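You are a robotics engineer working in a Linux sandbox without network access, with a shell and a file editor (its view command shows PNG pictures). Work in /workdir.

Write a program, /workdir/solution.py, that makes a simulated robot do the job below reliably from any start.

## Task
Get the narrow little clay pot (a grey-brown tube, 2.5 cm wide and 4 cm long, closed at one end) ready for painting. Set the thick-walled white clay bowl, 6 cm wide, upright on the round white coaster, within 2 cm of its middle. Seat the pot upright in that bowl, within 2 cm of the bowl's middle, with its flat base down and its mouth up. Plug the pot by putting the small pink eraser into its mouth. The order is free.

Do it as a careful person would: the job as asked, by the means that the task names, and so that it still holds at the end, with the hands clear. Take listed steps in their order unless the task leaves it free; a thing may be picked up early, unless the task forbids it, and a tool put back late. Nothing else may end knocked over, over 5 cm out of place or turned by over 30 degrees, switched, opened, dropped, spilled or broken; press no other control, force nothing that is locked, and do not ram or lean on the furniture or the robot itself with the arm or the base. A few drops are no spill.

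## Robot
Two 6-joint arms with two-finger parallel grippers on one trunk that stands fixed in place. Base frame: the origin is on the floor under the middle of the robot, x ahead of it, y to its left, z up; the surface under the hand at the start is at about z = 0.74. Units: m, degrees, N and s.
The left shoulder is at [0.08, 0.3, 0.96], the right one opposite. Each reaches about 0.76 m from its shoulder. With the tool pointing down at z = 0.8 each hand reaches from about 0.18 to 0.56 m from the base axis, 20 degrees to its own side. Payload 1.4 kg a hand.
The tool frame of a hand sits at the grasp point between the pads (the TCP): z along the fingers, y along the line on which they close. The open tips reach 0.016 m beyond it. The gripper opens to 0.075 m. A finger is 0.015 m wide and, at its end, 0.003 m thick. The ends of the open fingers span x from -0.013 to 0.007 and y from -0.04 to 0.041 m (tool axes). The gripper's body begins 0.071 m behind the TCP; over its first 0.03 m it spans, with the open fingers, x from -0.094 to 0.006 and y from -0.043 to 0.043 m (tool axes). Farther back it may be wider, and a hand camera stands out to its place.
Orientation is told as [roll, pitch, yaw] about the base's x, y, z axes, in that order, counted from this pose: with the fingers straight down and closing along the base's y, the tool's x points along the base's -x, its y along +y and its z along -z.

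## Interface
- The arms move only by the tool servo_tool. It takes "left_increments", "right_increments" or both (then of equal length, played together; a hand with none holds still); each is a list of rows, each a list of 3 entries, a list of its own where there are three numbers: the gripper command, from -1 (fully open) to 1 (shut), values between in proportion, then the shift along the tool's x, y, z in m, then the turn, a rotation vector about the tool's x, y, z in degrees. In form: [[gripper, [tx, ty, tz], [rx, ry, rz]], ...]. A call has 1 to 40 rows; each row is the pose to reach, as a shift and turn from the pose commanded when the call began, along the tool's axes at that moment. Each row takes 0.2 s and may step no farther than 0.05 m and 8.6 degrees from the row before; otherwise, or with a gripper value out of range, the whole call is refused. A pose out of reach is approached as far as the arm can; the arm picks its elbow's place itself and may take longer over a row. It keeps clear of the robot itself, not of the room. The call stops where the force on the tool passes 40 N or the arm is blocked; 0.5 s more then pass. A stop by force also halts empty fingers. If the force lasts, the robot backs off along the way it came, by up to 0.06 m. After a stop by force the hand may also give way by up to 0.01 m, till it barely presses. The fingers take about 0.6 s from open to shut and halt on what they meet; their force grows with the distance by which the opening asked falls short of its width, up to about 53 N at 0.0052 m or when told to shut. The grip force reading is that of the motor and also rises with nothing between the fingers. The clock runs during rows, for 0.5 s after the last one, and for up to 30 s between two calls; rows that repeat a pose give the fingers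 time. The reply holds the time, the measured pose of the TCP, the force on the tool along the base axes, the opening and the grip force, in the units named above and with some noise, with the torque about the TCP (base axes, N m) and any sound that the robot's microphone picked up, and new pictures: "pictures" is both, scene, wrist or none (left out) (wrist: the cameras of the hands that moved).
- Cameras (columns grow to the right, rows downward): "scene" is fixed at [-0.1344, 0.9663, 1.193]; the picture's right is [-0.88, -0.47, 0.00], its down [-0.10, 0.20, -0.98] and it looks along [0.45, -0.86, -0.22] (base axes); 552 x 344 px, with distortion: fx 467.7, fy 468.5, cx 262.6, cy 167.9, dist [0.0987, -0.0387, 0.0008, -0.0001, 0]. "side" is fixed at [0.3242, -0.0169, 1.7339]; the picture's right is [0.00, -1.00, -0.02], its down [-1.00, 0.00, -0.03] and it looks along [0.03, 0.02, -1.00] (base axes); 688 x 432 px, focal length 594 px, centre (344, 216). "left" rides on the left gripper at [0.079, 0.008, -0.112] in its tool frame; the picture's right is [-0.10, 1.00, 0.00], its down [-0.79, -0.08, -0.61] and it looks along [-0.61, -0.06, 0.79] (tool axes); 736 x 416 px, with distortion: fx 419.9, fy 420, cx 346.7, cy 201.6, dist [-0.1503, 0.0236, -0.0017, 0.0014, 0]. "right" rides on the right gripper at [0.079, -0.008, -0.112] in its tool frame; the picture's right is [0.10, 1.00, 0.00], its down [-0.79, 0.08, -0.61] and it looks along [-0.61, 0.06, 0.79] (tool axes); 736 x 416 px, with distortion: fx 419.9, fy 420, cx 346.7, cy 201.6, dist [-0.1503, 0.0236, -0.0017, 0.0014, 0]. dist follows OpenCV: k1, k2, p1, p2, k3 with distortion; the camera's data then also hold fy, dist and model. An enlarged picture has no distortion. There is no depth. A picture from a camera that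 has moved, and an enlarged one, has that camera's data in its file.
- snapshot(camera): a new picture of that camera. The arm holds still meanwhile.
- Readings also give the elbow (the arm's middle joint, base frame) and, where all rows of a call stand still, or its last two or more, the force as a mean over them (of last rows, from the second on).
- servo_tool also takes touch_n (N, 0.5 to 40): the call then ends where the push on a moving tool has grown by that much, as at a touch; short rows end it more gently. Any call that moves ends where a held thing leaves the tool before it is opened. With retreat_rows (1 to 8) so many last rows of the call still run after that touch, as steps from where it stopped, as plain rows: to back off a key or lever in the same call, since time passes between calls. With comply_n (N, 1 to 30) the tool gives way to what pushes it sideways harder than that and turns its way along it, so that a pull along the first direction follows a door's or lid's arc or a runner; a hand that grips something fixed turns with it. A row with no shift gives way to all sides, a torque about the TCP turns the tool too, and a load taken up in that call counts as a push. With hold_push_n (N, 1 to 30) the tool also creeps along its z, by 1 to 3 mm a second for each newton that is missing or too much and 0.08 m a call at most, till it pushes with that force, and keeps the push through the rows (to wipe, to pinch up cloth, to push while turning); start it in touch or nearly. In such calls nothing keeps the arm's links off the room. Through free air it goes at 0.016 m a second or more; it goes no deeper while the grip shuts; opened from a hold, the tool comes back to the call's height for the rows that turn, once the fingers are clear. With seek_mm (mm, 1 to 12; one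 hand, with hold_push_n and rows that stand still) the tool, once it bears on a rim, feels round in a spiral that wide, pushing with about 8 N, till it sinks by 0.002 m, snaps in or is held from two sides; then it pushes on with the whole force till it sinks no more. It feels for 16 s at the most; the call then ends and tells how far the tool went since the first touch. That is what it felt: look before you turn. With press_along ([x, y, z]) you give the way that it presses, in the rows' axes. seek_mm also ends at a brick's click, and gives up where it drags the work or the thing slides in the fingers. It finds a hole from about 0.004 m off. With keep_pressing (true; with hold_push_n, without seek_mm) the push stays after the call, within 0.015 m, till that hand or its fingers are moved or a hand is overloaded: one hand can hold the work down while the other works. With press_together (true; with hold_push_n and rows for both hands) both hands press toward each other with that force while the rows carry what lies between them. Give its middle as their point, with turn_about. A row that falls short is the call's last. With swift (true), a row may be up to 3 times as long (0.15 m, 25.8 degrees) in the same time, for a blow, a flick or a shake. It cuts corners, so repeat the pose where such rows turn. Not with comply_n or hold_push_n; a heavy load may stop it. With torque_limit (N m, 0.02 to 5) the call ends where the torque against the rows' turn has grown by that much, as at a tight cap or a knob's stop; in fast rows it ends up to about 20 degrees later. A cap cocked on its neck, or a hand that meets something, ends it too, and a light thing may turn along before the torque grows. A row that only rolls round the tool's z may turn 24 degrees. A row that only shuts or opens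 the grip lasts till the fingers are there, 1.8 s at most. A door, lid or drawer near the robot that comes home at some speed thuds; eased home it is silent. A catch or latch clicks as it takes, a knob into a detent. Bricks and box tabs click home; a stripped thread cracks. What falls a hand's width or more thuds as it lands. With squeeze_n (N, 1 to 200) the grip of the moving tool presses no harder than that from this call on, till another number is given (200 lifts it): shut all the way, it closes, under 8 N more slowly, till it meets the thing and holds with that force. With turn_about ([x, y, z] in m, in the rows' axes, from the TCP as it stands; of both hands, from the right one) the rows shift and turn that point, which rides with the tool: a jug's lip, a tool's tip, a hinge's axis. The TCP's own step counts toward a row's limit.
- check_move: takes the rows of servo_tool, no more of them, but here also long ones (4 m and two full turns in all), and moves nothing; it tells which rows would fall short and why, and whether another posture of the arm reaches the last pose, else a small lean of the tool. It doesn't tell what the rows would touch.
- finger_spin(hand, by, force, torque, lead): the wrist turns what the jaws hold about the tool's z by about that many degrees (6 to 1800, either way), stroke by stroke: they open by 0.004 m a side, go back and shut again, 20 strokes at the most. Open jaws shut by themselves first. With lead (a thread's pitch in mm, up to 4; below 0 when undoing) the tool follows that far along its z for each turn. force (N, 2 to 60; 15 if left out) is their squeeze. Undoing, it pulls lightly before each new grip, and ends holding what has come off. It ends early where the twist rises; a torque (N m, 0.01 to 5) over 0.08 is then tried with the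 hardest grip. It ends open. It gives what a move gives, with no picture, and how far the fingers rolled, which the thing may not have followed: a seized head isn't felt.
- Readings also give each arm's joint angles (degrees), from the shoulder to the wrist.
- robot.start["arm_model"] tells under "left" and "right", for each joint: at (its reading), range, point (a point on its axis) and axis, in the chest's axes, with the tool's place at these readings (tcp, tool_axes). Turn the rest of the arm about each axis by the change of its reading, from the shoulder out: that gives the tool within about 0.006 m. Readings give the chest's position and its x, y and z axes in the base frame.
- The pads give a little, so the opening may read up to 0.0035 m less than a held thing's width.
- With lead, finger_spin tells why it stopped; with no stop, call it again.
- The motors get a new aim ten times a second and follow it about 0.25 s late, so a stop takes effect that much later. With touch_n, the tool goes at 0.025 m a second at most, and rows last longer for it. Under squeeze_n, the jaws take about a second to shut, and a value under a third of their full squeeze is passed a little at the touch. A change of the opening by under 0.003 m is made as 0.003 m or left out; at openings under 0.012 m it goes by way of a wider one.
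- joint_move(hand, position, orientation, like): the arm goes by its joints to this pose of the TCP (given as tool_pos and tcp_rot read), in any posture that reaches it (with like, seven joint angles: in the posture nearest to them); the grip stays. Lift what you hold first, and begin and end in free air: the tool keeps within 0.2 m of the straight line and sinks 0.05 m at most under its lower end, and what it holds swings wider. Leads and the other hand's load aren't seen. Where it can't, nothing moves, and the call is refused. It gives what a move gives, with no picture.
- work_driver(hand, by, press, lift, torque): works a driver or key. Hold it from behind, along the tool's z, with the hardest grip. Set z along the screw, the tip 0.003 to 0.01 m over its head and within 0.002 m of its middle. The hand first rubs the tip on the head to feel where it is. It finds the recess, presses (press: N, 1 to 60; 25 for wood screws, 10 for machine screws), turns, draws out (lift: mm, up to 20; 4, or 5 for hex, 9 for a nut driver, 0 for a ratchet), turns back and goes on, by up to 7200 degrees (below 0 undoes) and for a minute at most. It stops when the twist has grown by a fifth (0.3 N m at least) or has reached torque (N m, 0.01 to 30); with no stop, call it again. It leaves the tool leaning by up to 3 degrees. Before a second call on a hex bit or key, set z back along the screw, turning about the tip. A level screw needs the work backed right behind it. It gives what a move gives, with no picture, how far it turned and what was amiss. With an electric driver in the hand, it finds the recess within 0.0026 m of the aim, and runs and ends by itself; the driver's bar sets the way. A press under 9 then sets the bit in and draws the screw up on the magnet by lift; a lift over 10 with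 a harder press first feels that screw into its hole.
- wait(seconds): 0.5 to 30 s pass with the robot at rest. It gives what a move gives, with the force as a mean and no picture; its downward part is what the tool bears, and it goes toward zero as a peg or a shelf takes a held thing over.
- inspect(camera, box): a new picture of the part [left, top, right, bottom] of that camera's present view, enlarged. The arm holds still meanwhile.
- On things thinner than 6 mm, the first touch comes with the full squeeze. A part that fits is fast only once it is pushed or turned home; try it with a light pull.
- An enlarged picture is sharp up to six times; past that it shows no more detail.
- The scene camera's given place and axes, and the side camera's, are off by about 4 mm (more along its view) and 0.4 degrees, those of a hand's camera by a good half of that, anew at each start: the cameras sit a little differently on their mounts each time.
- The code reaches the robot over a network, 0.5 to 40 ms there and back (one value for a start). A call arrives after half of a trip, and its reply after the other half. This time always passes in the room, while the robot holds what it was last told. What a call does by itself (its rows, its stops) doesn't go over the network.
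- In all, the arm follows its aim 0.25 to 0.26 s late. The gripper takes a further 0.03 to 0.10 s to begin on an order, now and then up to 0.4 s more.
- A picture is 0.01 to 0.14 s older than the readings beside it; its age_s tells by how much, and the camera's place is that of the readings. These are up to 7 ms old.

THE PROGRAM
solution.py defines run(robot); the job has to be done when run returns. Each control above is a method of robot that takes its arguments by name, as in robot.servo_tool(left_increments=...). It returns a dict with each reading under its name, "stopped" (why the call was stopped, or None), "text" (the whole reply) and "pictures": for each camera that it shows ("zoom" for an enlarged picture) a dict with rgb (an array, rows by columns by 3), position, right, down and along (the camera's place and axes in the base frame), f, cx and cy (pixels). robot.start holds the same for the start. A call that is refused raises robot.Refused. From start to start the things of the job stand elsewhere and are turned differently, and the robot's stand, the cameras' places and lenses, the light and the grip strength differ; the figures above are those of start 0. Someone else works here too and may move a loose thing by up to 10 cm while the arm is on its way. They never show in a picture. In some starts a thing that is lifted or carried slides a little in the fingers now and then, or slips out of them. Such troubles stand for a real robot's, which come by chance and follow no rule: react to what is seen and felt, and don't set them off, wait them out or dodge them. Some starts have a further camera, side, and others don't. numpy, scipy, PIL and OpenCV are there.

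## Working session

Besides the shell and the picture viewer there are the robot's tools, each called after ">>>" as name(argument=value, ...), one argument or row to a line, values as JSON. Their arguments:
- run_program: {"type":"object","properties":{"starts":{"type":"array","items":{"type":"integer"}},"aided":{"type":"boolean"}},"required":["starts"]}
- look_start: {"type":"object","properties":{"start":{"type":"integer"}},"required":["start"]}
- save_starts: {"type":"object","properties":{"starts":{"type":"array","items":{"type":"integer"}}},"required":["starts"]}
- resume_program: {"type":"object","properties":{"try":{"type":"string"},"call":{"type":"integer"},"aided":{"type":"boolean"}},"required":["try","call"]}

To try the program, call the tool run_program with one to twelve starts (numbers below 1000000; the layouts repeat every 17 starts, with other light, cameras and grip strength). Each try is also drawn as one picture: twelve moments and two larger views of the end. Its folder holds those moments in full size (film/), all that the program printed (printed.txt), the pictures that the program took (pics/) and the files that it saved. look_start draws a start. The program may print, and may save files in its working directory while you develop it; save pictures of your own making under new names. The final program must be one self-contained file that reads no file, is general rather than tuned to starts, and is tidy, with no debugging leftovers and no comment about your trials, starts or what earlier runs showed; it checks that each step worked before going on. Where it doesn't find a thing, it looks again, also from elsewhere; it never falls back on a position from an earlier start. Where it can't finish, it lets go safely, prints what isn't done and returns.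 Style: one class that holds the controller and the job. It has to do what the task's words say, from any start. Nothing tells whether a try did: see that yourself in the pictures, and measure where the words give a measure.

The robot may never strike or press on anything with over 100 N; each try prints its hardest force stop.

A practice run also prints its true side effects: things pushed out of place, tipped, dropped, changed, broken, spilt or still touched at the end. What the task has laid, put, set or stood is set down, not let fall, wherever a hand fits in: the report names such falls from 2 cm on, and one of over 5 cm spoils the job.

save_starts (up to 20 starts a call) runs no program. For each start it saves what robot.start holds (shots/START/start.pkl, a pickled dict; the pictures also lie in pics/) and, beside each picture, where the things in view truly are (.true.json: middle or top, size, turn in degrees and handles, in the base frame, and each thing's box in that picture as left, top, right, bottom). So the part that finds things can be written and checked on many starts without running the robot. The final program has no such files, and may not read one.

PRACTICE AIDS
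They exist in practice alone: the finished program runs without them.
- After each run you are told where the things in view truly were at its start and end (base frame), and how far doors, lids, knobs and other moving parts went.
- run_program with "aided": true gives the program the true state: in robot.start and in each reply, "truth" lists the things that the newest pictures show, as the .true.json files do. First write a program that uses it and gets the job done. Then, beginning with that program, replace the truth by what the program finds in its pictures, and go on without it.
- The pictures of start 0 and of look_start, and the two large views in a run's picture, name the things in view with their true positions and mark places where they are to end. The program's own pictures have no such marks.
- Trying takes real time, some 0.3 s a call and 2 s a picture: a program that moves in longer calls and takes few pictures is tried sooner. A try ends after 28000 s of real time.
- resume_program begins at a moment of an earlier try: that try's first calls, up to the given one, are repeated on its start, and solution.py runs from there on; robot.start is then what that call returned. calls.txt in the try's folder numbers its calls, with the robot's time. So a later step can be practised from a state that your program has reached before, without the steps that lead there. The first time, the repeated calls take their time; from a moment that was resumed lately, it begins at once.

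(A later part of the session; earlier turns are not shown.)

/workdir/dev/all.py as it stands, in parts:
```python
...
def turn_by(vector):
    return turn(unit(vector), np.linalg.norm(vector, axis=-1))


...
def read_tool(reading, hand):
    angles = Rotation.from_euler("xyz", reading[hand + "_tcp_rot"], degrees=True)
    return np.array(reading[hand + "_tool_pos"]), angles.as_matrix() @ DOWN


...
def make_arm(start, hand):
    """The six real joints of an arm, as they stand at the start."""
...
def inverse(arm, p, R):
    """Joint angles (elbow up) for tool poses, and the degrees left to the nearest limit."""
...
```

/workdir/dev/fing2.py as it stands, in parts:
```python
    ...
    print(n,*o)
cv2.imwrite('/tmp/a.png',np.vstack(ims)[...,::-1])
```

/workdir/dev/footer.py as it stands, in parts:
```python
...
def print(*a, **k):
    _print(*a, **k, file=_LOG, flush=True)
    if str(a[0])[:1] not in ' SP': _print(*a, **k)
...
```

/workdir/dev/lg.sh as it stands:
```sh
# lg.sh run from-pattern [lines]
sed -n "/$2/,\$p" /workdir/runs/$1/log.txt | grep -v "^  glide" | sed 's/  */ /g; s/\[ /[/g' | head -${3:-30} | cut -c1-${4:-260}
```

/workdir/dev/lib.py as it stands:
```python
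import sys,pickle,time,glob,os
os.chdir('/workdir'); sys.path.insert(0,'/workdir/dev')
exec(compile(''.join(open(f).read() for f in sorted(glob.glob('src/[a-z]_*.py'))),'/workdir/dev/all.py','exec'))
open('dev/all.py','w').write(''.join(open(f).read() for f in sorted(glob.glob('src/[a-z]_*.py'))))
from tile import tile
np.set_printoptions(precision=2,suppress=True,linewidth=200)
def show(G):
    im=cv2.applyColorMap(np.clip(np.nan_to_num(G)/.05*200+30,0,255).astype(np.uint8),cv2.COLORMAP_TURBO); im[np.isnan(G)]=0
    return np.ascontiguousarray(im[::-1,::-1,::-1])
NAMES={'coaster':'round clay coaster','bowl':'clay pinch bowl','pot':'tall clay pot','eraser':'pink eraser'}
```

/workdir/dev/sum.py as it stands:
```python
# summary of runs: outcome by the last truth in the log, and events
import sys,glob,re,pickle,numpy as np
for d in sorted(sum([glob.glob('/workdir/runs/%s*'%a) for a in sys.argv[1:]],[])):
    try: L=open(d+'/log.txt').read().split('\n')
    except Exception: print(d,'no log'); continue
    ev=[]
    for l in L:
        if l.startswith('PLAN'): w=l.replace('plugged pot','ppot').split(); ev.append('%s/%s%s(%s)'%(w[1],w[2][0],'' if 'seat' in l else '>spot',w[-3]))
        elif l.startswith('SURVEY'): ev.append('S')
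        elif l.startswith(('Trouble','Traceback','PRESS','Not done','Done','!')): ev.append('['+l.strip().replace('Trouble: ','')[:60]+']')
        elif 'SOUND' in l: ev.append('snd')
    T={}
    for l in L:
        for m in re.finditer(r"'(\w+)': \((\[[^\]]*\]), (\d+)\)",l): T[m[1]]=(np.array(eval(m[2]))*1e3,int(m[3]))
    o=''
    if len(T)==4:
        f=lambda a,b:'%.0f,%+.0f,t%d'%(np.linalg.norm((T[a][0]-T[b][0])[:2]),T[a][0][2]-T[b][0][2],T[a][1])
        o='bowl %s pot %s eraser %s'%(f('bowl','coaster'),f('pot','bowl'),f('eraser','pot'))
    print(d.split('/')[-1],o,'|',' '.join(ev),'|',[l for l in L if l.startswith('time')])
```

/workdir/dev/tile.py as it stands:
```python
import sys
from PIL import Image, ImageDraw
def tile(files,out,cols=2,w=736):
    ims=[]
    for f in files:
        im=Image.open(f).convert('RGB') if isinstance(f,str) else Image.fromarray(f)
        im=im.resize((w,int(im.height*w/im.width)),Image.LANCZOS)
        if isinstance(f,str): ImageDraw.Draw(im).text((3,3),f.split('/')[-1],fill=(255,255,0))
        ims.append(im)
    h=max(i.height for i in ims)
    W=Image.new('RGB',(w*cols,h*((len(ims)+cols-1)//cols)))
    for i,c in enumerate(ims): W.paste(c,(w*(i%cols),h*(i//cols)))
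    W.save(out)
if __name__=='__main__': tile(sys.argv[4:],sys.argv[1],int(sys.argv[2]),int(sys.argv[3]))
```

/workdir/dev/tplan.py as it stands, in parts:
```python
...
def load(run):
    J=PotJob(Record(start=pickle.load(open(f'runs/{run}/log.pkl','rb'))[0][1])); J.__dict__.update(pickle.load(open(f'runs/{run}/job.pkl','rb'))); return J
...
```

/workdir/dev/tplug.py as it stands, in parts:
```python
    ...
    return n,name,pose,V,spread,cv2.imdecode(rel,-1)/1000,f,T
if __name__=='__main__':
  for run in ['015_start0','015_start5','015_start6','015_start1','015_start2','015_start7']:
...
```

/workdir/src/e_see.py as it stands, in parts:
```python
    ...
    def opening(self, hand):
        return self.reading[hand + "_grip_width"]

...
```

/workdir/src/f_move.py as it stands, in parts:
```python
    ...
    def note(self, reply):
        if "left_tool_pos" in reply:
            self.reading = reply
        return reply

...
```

>>> run_program(
  starts=[1,7],
  aided=true,
)

```text
start 1: the program ran to its end; ended at 595 s after 467 calls; force stops 0; side effects: none; picture: runs/016_start1/film.png
truly, at the start (base frame, m): clay pinch bowl middle [0.482, 0.235, 0.751], turned 16.0 degrees; round clay coaster middle [0.495, 0.085, 0.744], turned -90.0 degrees; tall clay pot middle [0.458, 0.003, 0.753], turned -170.0 degrees; pink eraser middle [0.559, 0.281, 0.753], turned 64.0 degrees; sanding sponge middle [0.443, 0.373, 0.753]; round sponge middle [0.483, -0.351, 0.754]; front end flap middle [0.568, -0.241, 0.892], turned to 22.0 degrees (shut -90.0, open 22.0); paper towel middle [0.506, 0.246, 0.74], its own corners [[0.433, 0.325, 0.74], [0.441, 0.142, 0.74], [0.596, 0.154, 0.74], [0.56, 0.366, 0.74]], 100% lying open; clay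 stopper middle [0.461, 0.173, 0.748], turned -90.0 degrees; paper towel middle [0.512, 0.186, 0.741], its own corners [[0.429, 0.32, 0.74], [0.452, 0.012, 0.74], [0.631, 0.093, 0.74], [0.592, 0.331, 0.741]], 100% lying open; small clay dish middle [0.51, 0.147, 0.747], turned -90.0 degrees; terracotta clay pack middle [0.46, -0.1, 0.755], turned -90.0 degrees; emery cloth middle [0.541, 0.45, 0.743], its own corners [[0.491, 0.476, 0.755], [0.447, 0.404, 0.744], [0.658, 0.437, 0.745], [0.624, 0.484, 0.74]], 100% lying open; steel modelling tool middle [0.606, 0.231, 0.743], turned 91.0 degrees; yellow slip cup middle [0.535, -0.121, 0.756], turned -90.0 degrees; clay pack middle [0.628, -0.234, 0.774], turned -85.0 degrees
truly, at the end (base frame, m): clay pinch bowl middle [0.497, 0.076, 0.757], turned -25.0 degrees; round clay coaster middle [0.496, 0.08, 0.744], turned -92.0 degrees; tall clay pot middle [0.497, 0.076, 0.778], turned -86.0 degrees; pink eraser middle [0.497, 0.076, 0.791], turned 96.0 degrees; sanding sponge middle [0.443, 0.373, 0.753]; round sponge middle [0.483, -0.351, 0.754]; front end flap middle [0.568, -0.241, 0.892], turned to 22.0 degrees (shut -90.0, open 22.0); paper towel middle [0.506, 0.246, 0.74], its own corners [[0.433, 0.325, 0.74], [0.441, 0.142, 0.74], [0.596, 0.154, 0.74], [0.56, 0.366, 0.74]], 100% lying open; clay stopper middle [0.461, 0.173, 0.748], turned -90.0 degrees; emery cloth middle [0.541, 0.45, 0.743], its own corners [[0.491, 0.476, 0.755], [0.447, 0.404, 0.744], [0.658, 0.437, 0.745], [0.624, 0.484, 0.74]], 100% lying open; paper towel middle [0.512, 0.186, 0.741], its own corners [[0.429, 0.32, 0.74], [0.452, 0.012, 0.742], [0.631, 0.093, 0.74], [0.592, 0.331, 0.741]], 100% lying open; small clay dish middle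 [0.51, 0.147, 0.747], turned -90.0 degrees; terracotta clay pack middle [0.46, -0.1, 0.755], turned -90.0 degrees; steel modelling tool middle [0.606, 0.231, 0.743], turned 91.0 degrees; toothpick middle [0.566, 0.146, 0.742], turned -170.0 degrees; yellow slip cup middle [0.535, -0.121, 0.756], turned -90.0 degrees
truly, parts that move: front end flap turns from -90 (shut) to 22 (open) degrees: 22 at the start, 22 to 22 on the way, 22 at the end; far side flap turns from -90 (shut) to 26 (open) degrees: 26 at the start, 26 to 26 on the way, 26 at the end; near side flap turns from -90 (shut) to 78 (open) degrees: 78 at the start, 78 to 78 on the way, 78 at the end
Trouble: something was in the way of the eraser
Trouble: something was in the way of the eraser
Done.
time 684 cpu 254

start 7: the program ran to its end; ended at 1202 s after 828 calls; force stops 0; side effects: pink cap was dropped, not set down; picture: runs/016_start7/film.png
truly, at the start (base frame, m): clay pinch bowl middle [0.384, 0.057, 0.751], turned 144.0 degrees; round clay coaster middle [0.429, -0.161, 0.744], turned -84.0 degrees; tall clay pot middle [0.408, -0.207, 0.76], turned -90.0 degrees; pink eraser middle [0.506, 0.044, 0.753], turned -70.0 degrees; terracotta clay pack middle [0.41, -0.3, 0.755], turned -90.0 degrees; yellow slip cup middle [0.485, -0.321, 0.756], turned -90.0 degrees; emery cloth middle [0.491, 0.25, 0.743], its own corners [[0.441, 0.276, 0.755], [0.397, 0.204, 0.744], [0.608, 0.237, 0.745], [0.574, 0.284, 0.74]], 100% lying open; front end flap middle [0.518, -0.441, 0.892], turned to 22.0 degrees (shut -90.0, open 22.0); sanding sponge middle [0.393, 0.173, 0.753]; pink sponge middle [0.55, 0.335, 0.756]; near side flap middle [0.639, -0.326, 0.871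], turned to 78.0 degrees (shut -90.0, open 78.0); steel pottery rib middle [0.525, -0.139, 0.741], turned -90.0 degrees; care card middle [0.565, 0.44, 0.74], its own corners [[0.499, 0.407, 0.74], [0.626, 0.398, 0.74], [0.631, 0.473, 0.74], [0.504, 0.482, 0.74]], 100% lying open; lump of soft clay middle [0.37, 0.535, 0.766]; clay coil middle [0.508, -0.109, 0.745], turned -132.0 degrees; clay roller middle [0.455, 0.53, 0.765], turned -90.0 degrees
truly, at the end (base frame, m): clay pinch bowl middle [0.435, -0.158, 0.757], turned 154.0 degrees; round clay coaster middle [0.431, -0.16, 0.744], turned -84.0 degrees; tall clay pot middle [0.436, -0.158, 0.778], turned -75.0 degrees; pink eraser middle [0.436, -0.157, 0.791], turned -37.0 degrees; front end flap middle [0.518, -0.441, 0.892], turned to 22.0 degrees (shut -90.0, open 22.0); terracotta clay pack middle [0.41, -0.3, 0.755], turned -90.0 degrees; yellow slip cup middle [0.485, -0.321, 0.756], turned -90.0 degrees; sanding sponge middle [0.393, 0.173, 0.753]; lump of soft clay middle [0.37, 0.535, 0.766]; emery cloth middle [0.491, 0.25, 0.743], its own corners [[0.441, 0.276, 0.755], [0.397, 0.204, 0.744], [0.608, 0.237, 0.745], [0.574, 0.284, 0.74]], 100% lying open; canvas board middle [0.395, 0.53, 0.746], turned -90.0 degrees; clay roller middle [0.455, 0.53, 0.765], turned -90.0 degrees; pink sponge middle [0.55, 0.335, 0.756]; round sponge middle [0.433, -0.551, 0.754]; near side flap middle [0.639, -0.326, 0.871], turned to 78.0 degrees (shut -90.0, open 78.0); care card middle [0.565, 0.44, 0.74], its own corners [[0.499, 0.407, 0.74], [0.626, 0.398, 0.74], [0.631, 0.473, 0.74], [0.504, 0.482, 0.74]], 100% lying open
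truly, parts that move: front end flap turns from -90 (shut) to 22 (open) degrees: 22 at the start, 22 to 22 on the way, 22 at the end; near side flap turns from -90 (shut) to 78 (open) degrees: 78 at the start, 78 to 78 on the way, 78 at the end; far side flap turns from -90 (shut) to 26 (open) degrees: 26 at the start, 26 to 26 on the way, 26 at the end
Trouble: something was in the way of the eraser
Trouble: something was in the way of the eraser
Trouble: something was in the way of the eraser
Trouble: something was in the way of the eraser
Trouble: the eraser slipped from the fingers
Trouble: something was in the way of the eraser
Trouble: the coaster did not stay in place
Done.
time 1438 cpu 594
```

```bash
cd /workdir; python dev/sum.py 016; sh dev/lg.sh 016_start1 "PLAN eraser" 70 330
```

```text
016_start1 bowl 4,+13,t0 pot 0,+21,t1 eraser 0,+13,t2 | S pot/l>spot(0.36) eraser/l(0.96) [something was in the way of the eraser] S [something was in the way of the eraser] S bowl/l(1.08) ppot/l(1.06) ppot/l(1.04) [Done.] | ['time 684 cpu 254']
016_start7 bowl 4,+13,t0 pot 1,+21,t3 eraser 1,+13,t3 | S eraser/r(0.98) [something was in the way of the eraser] S eraser/r(0.82) [something was in the way of the eraser] S [something was in the way of the eraser] S [something was in the way of the eraser] snd S [the eraser slipped from the fingers] S eraser/r>spot(-0.02) eraser/l>spot(0.48) eraser/l>spot(0.52) eraser/r(1.10) [something was in the way of the eraser] S bowl/r(0.65) [the coaster did not stay in place] S ppot/r>spot(0.78) ppot/r(1.12) [Done.] | ['time 1438 cpu 594']
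PLAN eraser left lean 25 z [0.43, -0.0, -0.9] -> seat v 0.96 t 101
 fingers l 32.0 -> 33.1 force 0.1 
 look l [0.3 -1.7 -0.9] 0.4 
 fit#10 eraser share 0.96 n 71 moved [-0.5 0.2 0. ] turned 0.1 tilt 0.1 base [556.4 292.5 0. ]
 settle l by [-0.6 1.7 -24.1] miss [0.1 -1.6 0.9] 0.1 calls 1
 look l [0.1 -0.3 0.4] 0.1 
 fit#11 eraser share 0.96 n 71 moved [-0. -0. -0.] turned 0.1 tilt 0.1 base [556.4 292.5 -0. ]
 settle l by [-0.3 1.8 -19.3] miss [0.3 -0.9 0.5] 0.1 calls 1
 look l [0.1 -0.1 0.1] 0.0 
 fit#12 eraser share 0.96 n 71 moved [0.1 0. -0. ] turned 0.0 tilt 0.0 base [556.5 292.5 -0. ]
 fingers l 0.0 -> 15.2 force 12.2 
 PICKED
 look l [0. 0.2 -0.3] 0.0 {'eraser': ([0.559, 0.28, 0.772], 1)}
 fit#13 eraser share 0.93 n 48 moved [1.6 0.6 -0.5] turned 3.0 tilt 2.9 base [557.6 291.5 18.2]
 dest pot [568.3 145.9 772. ] score 1.08 z [0.32, -0.08, -0.94] free 12.7
 look l [0.3 0.7 0.3] 0.2 r [0.1 -0. -0. ] 0.0 {'eraser': ([0.57, 0.136, 0.817], 6)}
 fit#14 eraser share 0.91 n 102 moved [-0.3 -0.5 0.7] turned 1.7 tilt 5.5 base [568.9 148.2 64. ]
 fit#16 pot share 0.46 n 332 moved [0.5 -1. 0.2] turned 0.3 tilt 0.3 base [568.3 145.7 0.2]
 settle l by [-2.3 -0.8 -20. ] miss [0.1 -0.4 -0. ] 0.4 calls 2
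 look l [-0.6 -0.8 -0.2] 0.2 r [0.1 -0. -0. ] 0.0 {'eraser': ([0.567, 0.132, 0.797], 2)}
 fit#18 eraser share 0.88 n 105 moved [-0.5 -1.1 -0.3] turned 0.6 tilt 1.2 base [567.2 143.5 43.6]
 fit#20 pot share 0.43 n 270 moved [-0.2 0.7 0.8] turned 0.6 tilt 0.6 base [568. 146.5 0.8]
 settle l by [0.7 2.8 1.1] miss [0.1 -0.4 -0.1] 0.4 calls 2
 look l [-0.2 -0.2 0.2] 0.1 r [0.1 0. -0.1] 0.0 {'eraser': ([0.569, 0.134, 0.798], 1)}
 fit#22 eraser share 0.91 n 101 moved [0.3 0.2 0.1] turned 0.6 tilt 1.0 base [568.7 145.7 45.1]
 fit#24 pot share 0.42 n 279 moved [0.1 -0.2 0.4] turned 0.5 tilt 0.5 base [568.2 146.3 0.4]
 sink 7.2 [2.5 -0.7 13.7] [-0.4 -0.4 12.1] [1.9 -1. 10.9] [-1.2 -0. 8.2] [0.4 -0.1 7.6] [0.3 -0.3 7.5] [0.2 -0.2 7.2]
Trouble: something was in the way of the eraser
 find bowl True | 0.62-0.09 n695 [478 246 749] t1 | 0.31-0.19 n568 [721 -205 756] t0 | 0.32-0.22 n763 [686 348 749] t1
 find coaster True | 0.61-0.05 n931 [495 95 743] t0 | 0.24-0.20 n810 [479 249 743] t1 | 0.27-0.24 n871 [656 311 743] t0
 find pot True | 0.58-0.06 n967 [568 147 760] t2 | 0.44-0.21 n904 [569 145 759] t177 | 0.27-0.20 n528 [472 237 752] t90
SURVEY {'bowl': array([478.7, 246.1, 750. ]), 'coaster': array([495.4, 95.9, 743.4]), 'pot': array([568.8, 147.1, 760.7])} seats {'left': array([0.7, -0.2, -2.4]), 'right': array([-2.9, 4. , 2.7])}
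 look l [-0.7 -0. 0.5] 0.1 {'pot': ([0.568, 0.136, 0.761], 4), 'eraser': ([0.522, 0.264, 0.984], 5)}
 fit#26 eraser share 0.94 n 48 moved [0.7 1. -0.3] turned 0.5 tilt 5.0 base [518.9 275.1 230.9]
 dest pot [568.9 146.8 771.7] score 1.11 z [0.38, -0.13, -0.92] free 12.2
 look l [0.2 0.5 0.1] 0.1 r [-0. -0. 0.1] 0.0 {'eraser': ([0.569, 0.137, 0.82], 2)}
 fit#27 eraser share 0.96 n 46 moved [0.7 0.2 0.4] turned 0.6 tilt 2.1 base [569.7 148.2 66.4]
 fit#29 pot share 0.55 n 138 moved [0.4 -0.8 0.3] turned 0.7 tilt 0.7 base [569.3 146.4 0.3]
 settle l by [-1. -1.5 -22.3] miss [-2.8 -0.3 -3. ] 1.0 calls 9
 look l [0.3 0.6 0.2] 0.1 r [-0.2 -0.3 0.2] 0.0 {'eraser': ([0.565, 0.136, 0.794], 1)}
 fit#31 eraser share 0.95 n 49 moved [-0.5 0.2 -0.8] turned 1.2 tilt 1.7 base [565.7 146.9 40.6]
 fit#33 pot share 0.57 n 104 moved [-0.8 0.6 0.5] turned 1.1 tilt 1.1 base [568.4 147.2 0.5]
 settle l by [2.1 -0.4 3.8] miss [-1.6 0.4 -2. ] 0.6 calls 8
 look l [-0. 0.2 -0.1] 0.0 r [-0. -0. 0.1] 0.0 {'eraser': ([0.566, 0.136, 0.797], 2)}
 fit#35 eraser share 0.96 n 48 moved [0. -0.4 0.2] turned 0.5 tilt 1.4 base [567. 146.6 42.7]
 fit#37 pot share 0.57 n 122 moved [0. -0. 0.6] turned 1.1 tilt 1.1 base [568.4 147.1 0.6]
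 settle l by [1.5 -0.2 2. ] miss [-0.8 0.2 -1.3] 1.4 calls 8
 look l [0.1 -0. 0.4] 0.1 r [-0. -0.1 0. ] 0.0 {'eraser': ([0.567, 0.136, 0.798], 3)}
 fit#39 eraser share 0.96 n 48 moved [0.2 -0.2 0.3] turned 0.1 tilt 1.9 base [568.5 146.6 44.1]
 fit#41 pot share 0.58 n 124 moved [-0.1 -0.1 0.7] turned 1.1 tilt 1.1 base [568.3 147. 0.7]
 sink 6.2 [0.2 -0.8 11.8] [-0.2 -0.9 11.7] [-0.1 0.1 10.8] [-1.2 -1.1 9.2] [-0.6 -1. 7.6] [-1.2 -1.5 6. ] [-0.9 -1. 5.9] [-0.5 -1.2 6. ] [-0.2 -1.3 6.1]
Trouble: something was in the way of the eraser
 find bowl True | 0.60-0.07 n725 [478 246 749] t1 | 0.34-0.21 n777 [478 -334 756] t0 | 0.33-0.21 n756 [696 345 750] t0
 find coaster True | 0.62-0.04 n931 [495 95 743] t0 | 0.24-0.20 n792 [479 249 743] t1 | 0.22-0.20 n778 [487 243 743] t0
 find pot True | 0.58-0.07 n932 [568 147 760] t1 | 0.44-0.22 n910 [568 146 759] t177 | 0.30-0.21 n704 [491 238 751] t90
SURVEY {'bowl': array([478.9, 246.1, 750. ]), 'coaster': array([495.3, 95.9, 743.4]), 'pot': array([568.9, 147.3, 760.7])} seats {'left': array([0.7, -0.2, -2.4]), 'right': array([-2.9, 4. , 2.7])}
 look l [-0.3 0.4 0.8] 0.1 {'pot': ([0.569, 0.136, 0.761], 4), 'eraser': ([0.525, 0.264, 0.984], 5)}
 fit#43 eraser share 0.89 n 49 moved [-0.2 -0.3 -0.4] turned 0.4 tilt 6.5 base [521.9 275.1 231.1]
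 dest pot [568.9 147. 771.7] score 1.11 z [0.41, -0.15, -0.9] free 12.3
 look l [0.2 0.1 0.2] 0.0 r [0.1 -0. 0. ] 0.0 {'eraser': ([0.568, 0.137, 0.818], 1)}
 fit#44 eraser share 0.97 n 47 moved [0.7 0.1 0.5] turned 0.2 tilt 1.8 base [569.1 147.7 63.7]
 fit#46 pot share 0.57 n 142 moved [0.3 -0.8 0.3] turned 0.7 tilt 0.7 base [569.3 146.7 0.3]
 settle l by [-0.5 -0.8 -19.5] miss [1.4 -0.7 2.2] 1.8 calls 9
 look l [0.1 0.1 0.2] 0.0 r [-0. -0. 0.] 0.0 {'eraser': ([0.569, 0.135, 0.801], 1)}
 fit#48 eraser share 0.96 n 48 moved [-0.2 -0.5 0.2] turned 0.3 tilt 1.8 base [569.8 145.5 46.8]
 fit#50 pot share 0.57 n 126 moved [-0.5 0.4 0.4] turned 1.0 tilt 1.0 base [568.7 147.2 0.4]
 settle l by [-1.6 1.2 -2.4] miss [0.9 -0.5 1.4] 0.7 calls 8
 look l [-0.2 -0.1 0.1] 0.0 r [-0. -0. 0.] 0.0 {'eraser': ([0.568, 0.135, 0.8], 2)}
 fit#52 eraser share 0.95 n 49 moved [-0.3 -0.5 -0.5] turned 0.2 tilt 1.0 base [569. 145.5 45.5]
 fit#54 pot share 0.58 n 121 moved [0. 0.1 0.5] turned 0.9 tilt 0.9 base [568.7 147.2 0.5]
```

```bash
cd /workdir; sh dev/lg.sh 016_start1 "fit#54" 14 330; echo; sh dev/lg.sh 016_start7 "PLAN eraser" 200 300 | grep -v "find \|^ look\|fit#.*eraser" | head -48
```

```text
 fit#54 pot share 0.58 n 121 moved [0. 0.1 0.5] turned 0.9 tilt 0.9 base [568.7 147.2 0.5]
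 settle l by [-0.3 1.1 -1. ] miss [1.6 -0.8 1.1] 1.8 calls 8
 look l [0.1 -0. 0.2] 0.0 r [0. -0. 0.] 0.0 {'eraser': ([0.569, 0.135, 0.8], 1)}
 fit#56 eraser share 0.95 n 48 moved [0.1 -0.2 0.2] turned 0.3 tilt 1.8 base [570.1 145.9 45.9]
 fit#58 pot share 0.58 n 125 moved [-0.1 0. 0.5] turned 0.9 tilt 0.9 base [568.6 147.3 0.5]
 settle l by [-2.1 0.9 -1.5] miss [0.3 -0.4 -0.4] 1.4 calls 8
 look l [-0. 0. 0.] 0.2 r [0. 0. 0.] 0.0 {'eraser': ([0.567, 0.137, 0.798], 2)}
 fit#60 eraser share 0.96 n 48 moved [0. 0.7 -0.5] turned 0.8 tilt 2.2 base [568.6 147.5 43.6]
 fit#62 pot share 0.60 n 121 moved [-0. -0.1 0.6] turned 1.0 tilt 1.0 base [568.5 147.2 0.6]
 settle l by [-0.7 -0.6 0.8] miss [1.5 -0.3 0.7] 1.4 calls 8
 look l [0. 0.1 -0.1] 0.0 r [0. 0. 0.] 0.0 {'eraser': ([0.568, 0.136, 0.799], 2)}
 fit#64 eraser share 0.96 n 49 moved [0.1 -0. -0.1] turned 0.1 tilt 2.2 base [569.7 146.7 44.9]
 fit#66 pot share 0.60 n 121 moved [0. 0.1 0.5] turned 0.9 tilt 0.9 base [568.6 147.2 0.5]
 settle l by [-1.6 0.3 -0.6] miss [0.3 0.4 -0.5] 1.1 calls 8

PLAN eraser right lean 30 z [0.51, 0.0, -0.86] -> seat v 0.98 t 24
 fingers r 32.0 -> 31.7 force 0.0 
 settle r by [-1.1 2.9 -26.3] miss [0.9 0.1 0.9] 0.4 calls 1
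 settle r by [-1.1 -0.6 -18.6] miss [0.7 0.4 -0.1] 1.7 calls 4
 fingers r 0.0 -> 15.6 force 9.5 
 PICKED
 dest pot [408.4 -207.7 770.7] score 1.12 z [0.46, 0.08, -0.88] free 15.4
 fit#6 pot share 0.62 n 129 moved [-0.6 -0.2 0.1] turned 0.1 tilt 0.1 base [408. -208. 0.1]
 settle r by [-0.4 -2.6 -18.5] miss [-0.3 0. 0.3] 1.1 calls 9
 fit#10 pot share 0.70 n 121 moved [0. 0. -0.1] turned 0.2 tilt 0.2 base [408. -208. -0.1]
 settle r by [-0.8 0.8 -0.9] miss [0. -0. -0.6] 0.5 calls 1
 fit#14 pot share 0.68 n 123 moved [-0. 0. -0.1] turned 0.2 tilt 0.2 base [408. -208. -0.1]
 sink 5.5 [-1.5 0.4 6.9] [-0.5 0.2 5.9] [-0.3 -0.2 5.8] [0.9 0.1 5.4] [0.9 0.5 5.5]
Trouble: something was in the way of the eraser
SURVEY {'bowl': array([383.9, 57. , 749.8]), 'coaster': array([429. , -161.1, 743.2]), 'pot': array([409.1, -207.7, 759.7])} seats {'left': array([1.5, -2. , -3.4]), 'right': array([-1.4, 1. , 0.5])}
 dest None [585. -141. 740.] score 1.12 z [0.49, 0.18, -0.85] free 15.2
 settle r by [-3.6 -1.6 -17.5] miss [-0.8 0.8 0.5] 0.1 calls 1
 sink -2.4 [1.8 -0.1 2.2] [0.7 -0.4 -1.2] [0.7 0.3 -2.3] [0.4 1. -2.8] [1. 0.9 -2.8] [0.1 -0.1 -2.4]
 fingers r 32.0 -> 31.7 force 0.1 
 PUT offset [0. 0. 0.]
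PLAN eraser right lean 40 z [0.59, 0.2, -0.78] -> seat v 0.82 t 191
 fingers r 32.0 -> 31.7 force 0.1 
 settle r by [-0.9 -0.6 -25. ] miss [0.3 -0.3 1.3] 0.4 calls 1
 settle r by [0. -0.1 -18.4] miss [0.3 0.1 -0.5] 0.3 calls 1
 fingers r 0.0 -> 15.6 force 9.6 
 PICKED
 dest pot [409. -207.6 770.7] score 0.99 z [0.32, -0.56, -0.77] free 11.7
 fit#29 pot share 0.67 n 128 moved [-0.4 0.8 0.1] turned 0.2 tilt 0.2 base [408.8 -206.8 0.1]
 settle r by [1.8 -1.1 -14.7] miss [0.5 0.1 0.8] 2.4 calls 9
 fit#33 pot share 0.63 n 127 moved [0.4 -0.3 -0.1] turned 0.4 tilt 0.4 base [409.3 -207.2 -0.1]
 settle r by [0.9 -1.8 -0.5] miss [1. 0.3 0.4] 2.8 calls 8
 fit#37 pot share 0.69 n 131 moved [0.2 -0.1 -0.3] turned 0.4 tilt 0.4 base [409.4 -207.3 -0.3]
 sink 7.7 [1. 1.7 11.6] [0.8 1.2 8.5] [2.1 1.2 7.7] [2.7 2. 7.8] [2.3 1.4 7.7]
Trouble: something was in the way of the eraser
SURVEY {'bowl': array([383.8, 57.1, 749.9]), 'coaster': array([429. , -161. , 743.2]), 'pot': array([409.3, -207.7, 759.6])} seats {'left': array([1.5, -2. , -3.1]), 'right': array([-1.4, 1. , 0.5])}
 dest pot [409.2 -207.6 770.6] score 1.09 z [0.61, 0.1, -0.79] free 15.4
 fit#42 pot share 0.65 n 127 moved [-0.8 -0.1 -0.1] turned 0.1 tilt 0.1 base [408.5 -207.8 -0.1]
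 settle r by [-0.2 0.6 -13.1] miss [-0.5 0.2 0.1] 0.4 calls 2
 fit#46 pot share 0.74 n 127 moved [0.5 0. -0.2] turned 0.2 tilt 0.2 base [409.1 -207.8 -0.2]
 settle r by [1. -0.6 0.2] miss [0.2 -0.3 1.2] 1.2 calls 8
 fit#50 pot share 0.73 n 121 moved [-0.3 -0.1 -0. ] turned 0.1 tilt 0.1 base [408.7 -207.9 -0. ]
 settle r by [-1.2 0.7 -1. ] miss [1.1 0.2 1.5] 2.0 calls 8
 fit#54 pot share 0.73 n 121 moved [0.1 0.1 -0.1] turned 0.1 tilt 0.1 base [408.8 -207.7 -0.1]
 sink 5.9 [2.2 0.1 16.1] [0.1 -0. 13.7] [2.1 0.5 11.9] [0.4 -0.1 10.2] [0.6 -0.5 8.2] [0.6 -0.1 6.8] [1.7 0.5 6.5] [1.7 0.4 6.3] [2.6 0.5 5.9]
Trouble: something was in the way of the eraser
SURVEY {'bowl': array([383.9, 57.1, 749.9]), 'coaster': array([429.1, -160.9, 743.2]), 'pot': array([409.8, -207.6, 759.7])} seats {'left': array([1.4, -2.1, -3.1]), 'right': array([-1.4, 1. , 0.5])}
 dest pot [409.7 -207.5 770.7] score 1.08 z [0.65, 0.1, -0.75] free 17.6
 fit#59 pot share 0.66 n 116 moved [-0.8 -0.2 -0. ] turned 0.1 tilt 0.1 base [409.1 -207.8 -0. ]
```

View /workdir/runs/016_start1/fits0.jpg

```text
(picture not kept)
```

```bash
cd /workdir; cat > dev/joints.py <<'E'
from lib import *
run,hand,t0,t1=sys.argv[1],sys.argv[2],float(sys.argv[3]),float(sys.argv[4])
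C=pickle.load(open(f'runs/{run}/cmd.pkl','rb'))
s=pickle.load(open('shots/%s/start.pkl'%run.split('start')[1],'rb')); arm=make_arm(s,hand)
p,R=read_tool(s,hand); last=inverse(arm,p,R)[0]; la=last
np.set_printoptions(precision=2,suppress=True,linewidth=200,sign=' ',floatmode='fixed')
for i,(n,k,r) in enumerate(C):
    if n=='servo_tool' and hand+'_increments' in k:
        g,t,w=k[hand+'_increments'][-1]; p=p+R@t; R=R@turn_by(np.radians(w))
        a=inverse(arm,p,R)[0]; q=inverse(arm,*read_tool(r,hand))[0]
        if t0<r['clock']<t1: print(i,'%.0f'%r['clock'],len(k[hand+'_increments']),'daim',np.degrees(a-la),'dq',np.degrees(q-last),'lag',np.degrees(a-q))
        last,la=q,a
E
grep -n "clock\|t [0-9]*$" runs/016_start1/log.txt | cut -c1-120 | head; python dev/joints.py 016_start1 left 345 385
```

```text
6:PLAN pot left lean -45 z [0.12, -0.7, -0.7] -> (array([567., 149., 760.]), array([0., 0., 1.])) v 0.36 t 23
41:PLAN eraser left lean 25 z [0.43, -0.0, -0.9] -> seat v 0.96 t 101
147:PLAN bowl left lean 15 z [0.26, -0.05, -0.96] -> seat v 1.08 t 414
184:PLAN plugged pot left lean 25 z [0.41, -0.07, -0.91] -> seat v 1.06 t 466
228:PLAN plugged pot left lean 25 z [0.02, -0.26, -0.97] -> seat v 1.04 t 521
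251 345 3 daim [-0.16 -2.38  4.15 -4.01 -0.09  1.39] dq [-0.05 -1.44  4.32 -4.13 -0.06  1.24] lag [ 0.07 -0.82  0.07 -0.34  0.02  0.30]
252 346 1 daim [-0.05  0.80 -0.56  0.22 -0.06  0.19] dq [ 0.15  0.19 -0.21 -0.01  0.17  0.31] lag [-0.13 -0.21 -0.28 -0.11 -0.20  0.18]
253 347 2 daim [ 0.15 -0.69 -0.21  0.47  0.17 -1.55] dq [-0.01 -0.05 -0.52  0.71 -0.07 -1.07] lag [ 0.03 -0.85  0.03 -0.35  0.03 -0.31]
254 348 1 daim [-0.01  0.80 -0.52  0.49 -0.07  0.24] dq [ 0.15  0.04 -0.05  0.00  0.07 -0.05] lag [-0.12 -0.09 -0.44  0.14 -0.11 -0.02]
255 348 1 daim [-0.16  0.04 -0.05  0.10  0.07  0.84] dq [-0.24  0.01 -0.19  0.27 -0.08  0.58] lag [-0.04 -0.07 -0.29 -0.03  0.04  0.25]
256 349 1 daim [ 0.08  0.01 -0.19  0.25 -0.08  0.28] dq [ 0.06 -0.01 -0.04  0.04  0.03  0.05] lag [-0.02 -0.05 -0.45  0.19 -0.06  0.48]
261 355 1 daim [ 0.08 -0.05  0.02  0.02  0.80  0.55] dq [ 0.09 -0.05 -0.39  0.39  0.33  0.61] lag [-0.03 -0.05 -0.04 -0.19  0.41  0.42]
262 356 2 daim [-0.17  0.97 -0.45  0.33 -0.40 -0.40] dq [-0.07  0.38 -0.36  0.29 -0.12 -0.07] lag [-0.14  0.53 -0.12 -0.14  0.12  0.09]
263 356 2 daim [ 0.16 -0.60 -0.36  0.42 -0.12 -1.31] dq [ 0.11 -0.01 -0.28  0.13  0.02 -0.87] lag [-0.08 -0.06 -0.20  0.15 -0.01 -0.35]
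264 357 2 daim [-0.18  0.88 -0.28  0.29  0.02  1.40] dq [-0.20  0.11 -0.24  0.41 -0.05  0.79] lag [-0.07  0.71 -0.25  0.03  0.06  0.27]
265 358 1 daim [ 0.10  0.15 -0.24  0.26 -0.05 -0.27] dq [ 0.18  0.20 -0.25  0.34  0.11 -0.03] lag [-0.15  0.66 -0.23 -0.05 -0.10  0.03]
266 359 2 daim [ 0.18 -0.70 -0.25  0.36  0.77 -0.03] dq [-0.01 -0.08 -0.02  0.18  0.40 -0.01] lag [ 0.04  0.04 -0.46  0.13  0.27  0.00]
267 360 2 daim [-0.01  0.86 -0.02 -0.25 -0.26 -0.01] dq [ 0.13  0.07  0.01 -0.10  0.16  0.11] lag [-0.10  0.83 -0.50 -0.02 -0.15 -0.12]
268 361 1 daim [-0.17  0.10  0.01 -0.10  0.16  1.43] dq [-0.18  0.31 -0.43  0.21 -0.12  0.90] lag [-0.08  0.62 -0.05 -0.32  0.13  0.42]
273 367 2 daim [ 0.11 -0.62 -0.49  0.94 -0.13 -1.00] dq [ 0.11 -0.09 -0.20  0.60 -0.01 -0.45] lag [-0.08  0.08 -0.34  0.01  0.02 -0.13]
274 368 2 daim [ 0.11 -2.25  3.98 -4.18  0.96  2.13] dq [ 0.01 -0.74  2.65 -3.10  0.60  1.80] lag [ 0.02 -1.42  0.99 -1.07  0.38  0.20]
275 369 1 daim [ 0.01  0.25 -1.26  1.41 -0.35 -1.35] dq [ 0.07 -0.08 -0.10  0.70  0.02 -0.74] lag [-0.04 -1.10 -0.17 -0.36  0.01 -0.41]
276 370 2 daim [-0.19  0.90 -0.10 -0.51  0.02  1.39] dq [-0.14 -0.06  0.13 -0.39 -0.01  0.76] lag [-0.08 -0.13 -0.39 -0.48  0.04  0.22]
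277 370 1 daim [ 0.11 -0.06  0.13  0.15 -0.01 -0.24] dq [ 0.06  0.00 -0.03  0.02  0.03  0.05] lag [-0.03 -0.20 -0.24 -0.36  0.01 -0.08]
278 371 1 daim [ 0.06  0.00 -0.03  0.02  0.03 -0.90] dq [ 0.14  0.05 -0.10  0.06  0.23 -0.32] lag [-0.10 -0.24 -0.16 -0.39 -0.19 -0.66]
279 372 1 daim [-0.13  0.05 -0.10  0.06  0.23  1.48] dq [-0.06  0.02 -0.12  0.07  0.15  0.83] lag [-0.17 -0.21 -0.15 -0.40 -0.11 -0.01]
280 372 1 daim [ 0.19  0.02 -0.12  0.07  0.15 -1.10] dq [-0.01  0.03 -0.04  0.04 -0.13 -0.80] lag [ 0.02 -0.22 -0.22 -0.37  0.17 -0.31]
285 378 1 daim [ 0.03  0.02 -0.03  0.03  0.04  1.60] dq [ 0.09 -0.05 -0.02  0.02  0.26  1.22] lag [-0.03 -0.15 -0.24 -0.36 -0.05  0.07]
286 379 1 daim [ 0.05 -0.04 -0.03  0.03  0.09 -0.76] dq [ 0.12 -0.05  0.15 -0.18  0.12 -0.33] lag [-0.10 -0.14 -0.41 -0.15 -0.08 -0.35]
287 380 1 daim [ 0.12 -0.05  0.15  0.15  0.12 -0.78] dq [ 0.00  0.04 -0.11  0.19 -0.08 -0.53] lag [ 0.01 -0.23 -0.16 -0.19  0.12 -0.61]
288 381 1 daim [-0.26  0.04 -0.11 -0.16 -0.08  1.66] dq [-0.16  0.02 -0.14 -0.51 -0.01  0.92] lag [-0.09 -0.21 -0.12  0.16  0.05  0.13]
289 381 1 daim [ 0.11  0.02 -0.14  0.44 -0.01  0.12] dq [ 0.08 -0.06  0.14 -0.08  0.04  0.07] lag [-0.06 -0.13 -0.40  0.69 -0.00  0.18]
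290 382 1 daim [ 0.08 -0.06  0.14  0.12  0.04 -1.28] dq [ 0.04  0.05 -0.11  0.88  0.04 -0.49] lag [-0.02 -0.24 -0.16 -0.07 -0.00 -0.61]
291 383 1 daim [ 0.04  0.05 -0.11 -0.14  0.04 -0.37] dq [ 0.02 -0.08  0.12 -0.13  0.02 -0.33] lag [-0.00 -0.11 -0.39 -0.08  0.02 -0.64]
292 384 1 daim [ 0.02 -0.08  0.12 -0.13  0.02 -0.16] dq [-0.03  0.07 -0.22 -0.13 -0.01 -0.37] lag [ 0.05 -0.26 -0.04 -0.08  0.04 -0.42]
```

```bash
cd /workdir; cat dev/plot.py; cat > dev/lagdata.py <<'E'
from lib import *
def series(run,hand):
    C=pickle.load(open(f'runs/{run}/cmd.pkl','rb'))
    s=pickle.load(open('shots/%d/start.pkl'%(int(run.split('start')[1])%17),'rb')); arm=make_arm(s,hand)
    import json
    r0=C[0][2]; out=[]; p=None
    s0=pickle.load(open('shots/%s/start.pkl'%run.split('start')[1],'rb')); arm=make_arm(s0,hand)
    p,R=read_tool(s0,hand); last=inverse(arm,p,R)[0]; la=last
    for i,(n,k,r) in enumerate(C):
        if n=='servo_tool' and hand+'_increments' in k:
            rows=k[hand+'_increments']; A=[]
            for g,t,w in rows: A.append(inverse(arm,p+R@t,R@turn_by(np.radians(w)))[0])
            p=p+R@t; R=R@turn_by(np.radians(w))
            if r['stopped']: break
            q=inverse(arm,*read_tool(r,hand))[0]
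            out.append(Record(i=i,t=r['clock'],aims=np.degrees(np.array([la]+A)),q0=np.degrees(last),q=np.degrees(q),z=r[hand+'_tool_pos'][2],w=r[hand+'_grip_width']))
            last,la=q,A[-1]
    return out
if __name__=='__main__':
    W,H=1500,190; ims=[]
    for run,hand in [('016_start1','left'),('016_start7','right')]:
      S=series(run,hand)
      for j in (1,2,3):
        im=np.full((H,W,3),255,np.uint8)
        for v in np.arange(-1.5,1.6,.5): cv2.line(im,(0,int(H/2-v*55)),(W,int(H/2-v*55)),(200,200,200) if v else (100,100,100))
        for k,e in enumerate(S):
            dq=e.q[j]-e.q0[j]; lag=e.aims[-1,j]-e.q[j]; big=abs(dq)>3
            d=np.diff(e.aims[:,j]); d=d[np.abs(d)>1e-4]; s=np.sign(d[-1]) if len(d) else 0
            c=(160,160,160) if abs(dq)<.3 or s*dq<0 else (0,0,255) if dq>0 else (255,0,0)
            cv2.circle(im,(int(k*W/len(S)),int(H/2-lag*55)),4 if big else 2,c,1 if big else -1)
        cv2.putText(im,f'{run} J{j+1}',(2,14),0,.5,(0,0,0)); ims.append(im)
    cv2.imwrite('/tmp/a.png',np.vstack(ims))
E
python dev/lagdata.py
```

```text
import numpy as np, cv2
COL=[(200,0,0),(0,140,0),(0,0,220),(200,120,0),(150,0,150),(0,150,150)]
def plot(series,title='',size=(300,260),line=False,ylim=None):
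    W,H=size; im=np.full((H,W,3),255,np.uint8)
    X=np.concatenate([np.asarray(s[0],float) for s in series]); Y=np.concatenate([np.asarray(s[1],float) for s in series])
    x0,x1,y0,y1=X.min(),X.max()+1e-9,Y.min(),Y.max()+1e-9
    if ylim: y0,y1=ylim
    f=lambda x,y:(int(40+(x-x0)/(x1-x0)*(W-50)),int(H-20-(y-y0)/(y1-y0)*(H-40)))
    cv2.line(im,f(x0,0),f(x1,0),(200,200,200)); cv2.line(im,f(0,y0),f(0,y1),(200,200,200))
    for s,c in zip(series,COL*9):
        P=[f(x,y) for x,y in zip(*s)]
        for p in P: cv2.circle(im,p,2,c,-1)
        if line: cv2.polylines(im,[np.int32(P)],False,c,1)
    for t,p in (('%.2f'%y1,(0,22)),('%.2f'%y0,(0,H-20)),('%.2f'%x0,(35,H-4)),('%.2f'%x1,(W-45,H-4)),(title,(W//3,12))): cv2.putText(im,t,p,0,.4,(0,0,0))
    return im
def grid(ims,n,path):
    ims=list(ims); ims+=[ims[0]*0+255]*(-len(ims)%n)
    cv2.imwrite(path,np.vstack([np.hstack(ims[i:i+n]) for i in range(0,len(ims),n)])[...,::-1])
```

View /tmp/a.png

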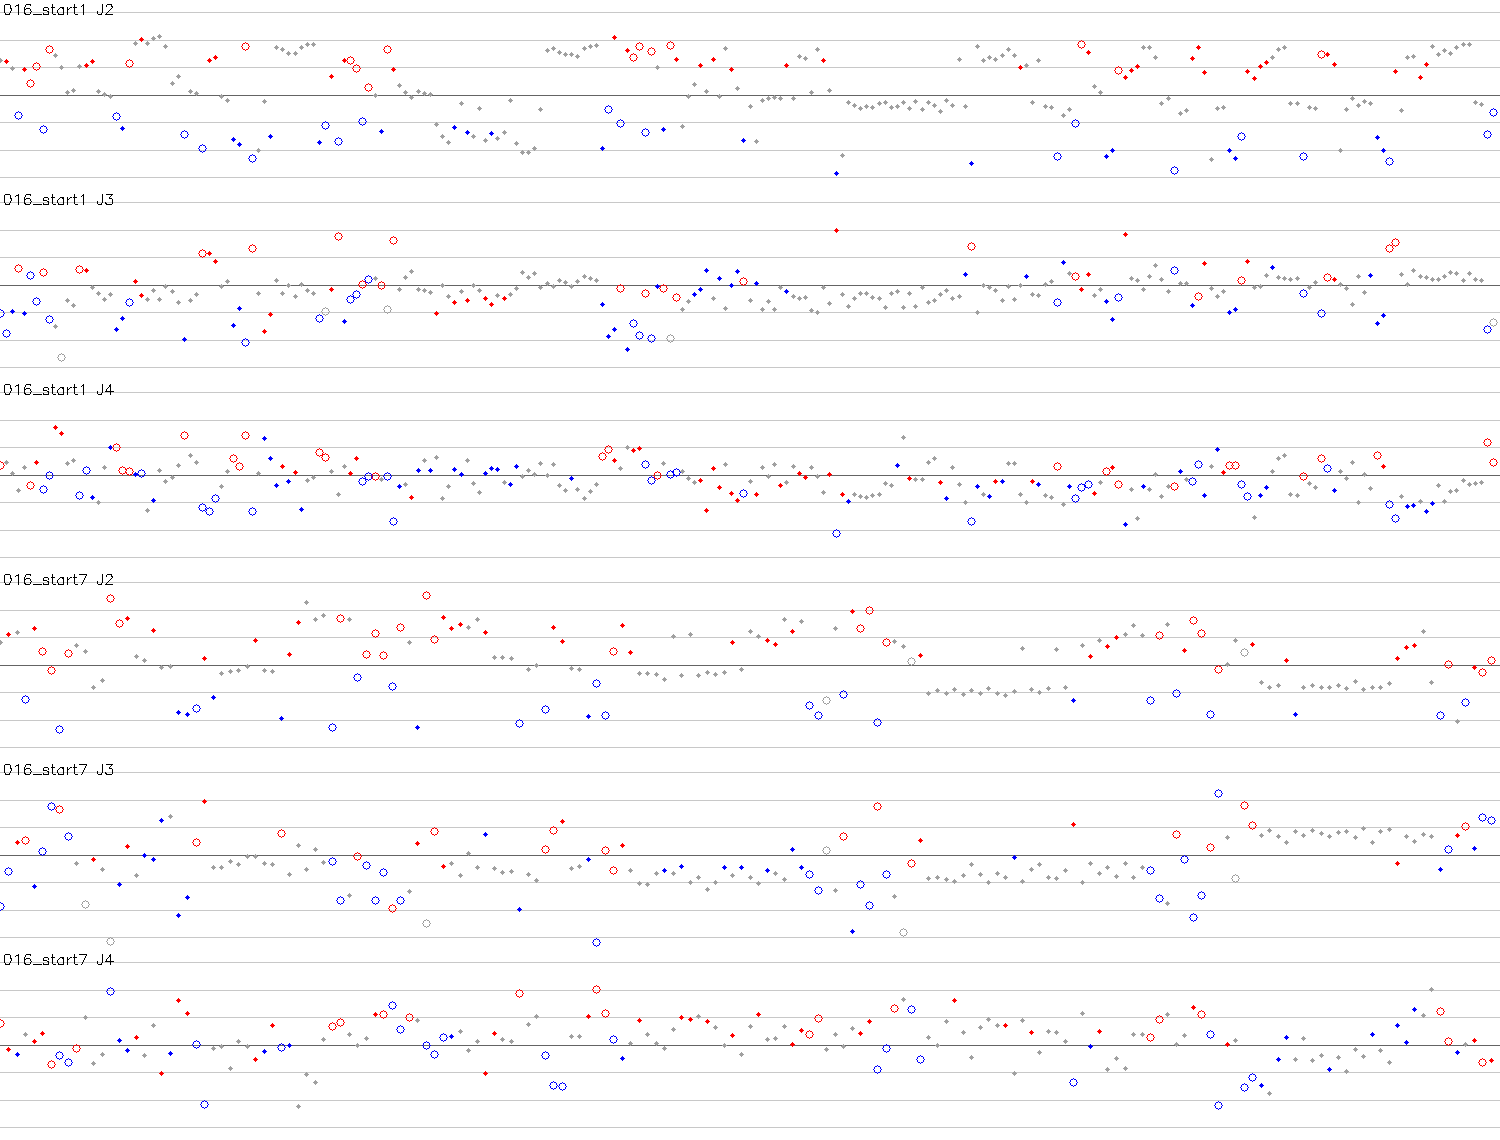

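```bash
cd /workdir; python - <<'E'
import sys; sys.path.insert(0,'dev')
from lib import *
for run,hand in(('016_start7','right'),('016_start1','left')):
  C=pickle.load(open(f'runs/{run}/cmd.pkl','rb'))
  z=[(i+1,n,round(r['clock']),r[hand+'_tool_pos'][2]) for i,(n,k,r) in enumerate(C) if n=='servo_tool' and hand+'_increments' in k]
  print(run,[(a[0],a[2],a[3]) for a,b in zip(z,z[1:]) if b[3]-a[3]>.018 and .785<a[3]<.81])
E
sed -n 96,100p runs/016_start7/calls.txt | cut -c1-150
cat > dev/exp6.py <<'E'
import numpy as np
from scipy.spatial.transform import Rotation
DOWN=np.diag([-1.,1,-1]); np.set_printoptions(precision=1,suppress=True)
def run(robot):
    s=robot.start
    hand='left' if s['left_grip_width']<.02 and s['left_tool_pos'][2]<.83 else 'right'
    R=Rotation.from_euler('xyz',s[hand+'_tcp_rot'],degrees=True).as_matrix()@DOWN; p0=np.array(s[hand+'_tool_pos'])
    def go(*ds):
        r=robot.servo_tool(**{hand+'_increments':[[1,(np.array(d)/1000@R).tolist(),[0,0,0]] for d in ds]},pictures='wrist')
        T={t['name'][-3:]:(np.array(t['centre'])*1e3,t.get('tilt')) for t in r.get('truth',[]) if t['name'] in('tall clay pot','pink eraser')}
        print(ds[-1],(r[hand+'_tool_pos']-p0)*1e3,r[hand+'_wrist_force'],T,r['stopped'] or '')
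    for k in range(7): go((0,0,-2))
E
cp dev/exp6.py solution.py
```

```text
016_start7 [(52, 80, 0.7999), (80, 109, 0.8072), (151, 215, 0.7887), (190, 255, 0.8053), (267, 361, 0.8091), (334, 456, 0.8096), (422, 582, 0.806), (526, 756, 0.7974), (557, 795, 0.8063), (644, 910, 0.7972), (740, 1069, 0.7989), (763, 1101, 0.7884), (788, 1143, 0.8068), (821, 1189, 0.795)]
016_start1 [(47, 76, 0.7915), (89, 126, 0.791), (322, 411, 0.8044), (385, 492, 0.7996), (406, 518, 0.7965), (429, 547, 0.7959), (461, 584, 0.7987)]
96 124.9 s servo_tool
97 124.9 s snapshot
98 125.0 s snapshot
99 126.9 s servo_tool
100 126.9 s snapshot
```

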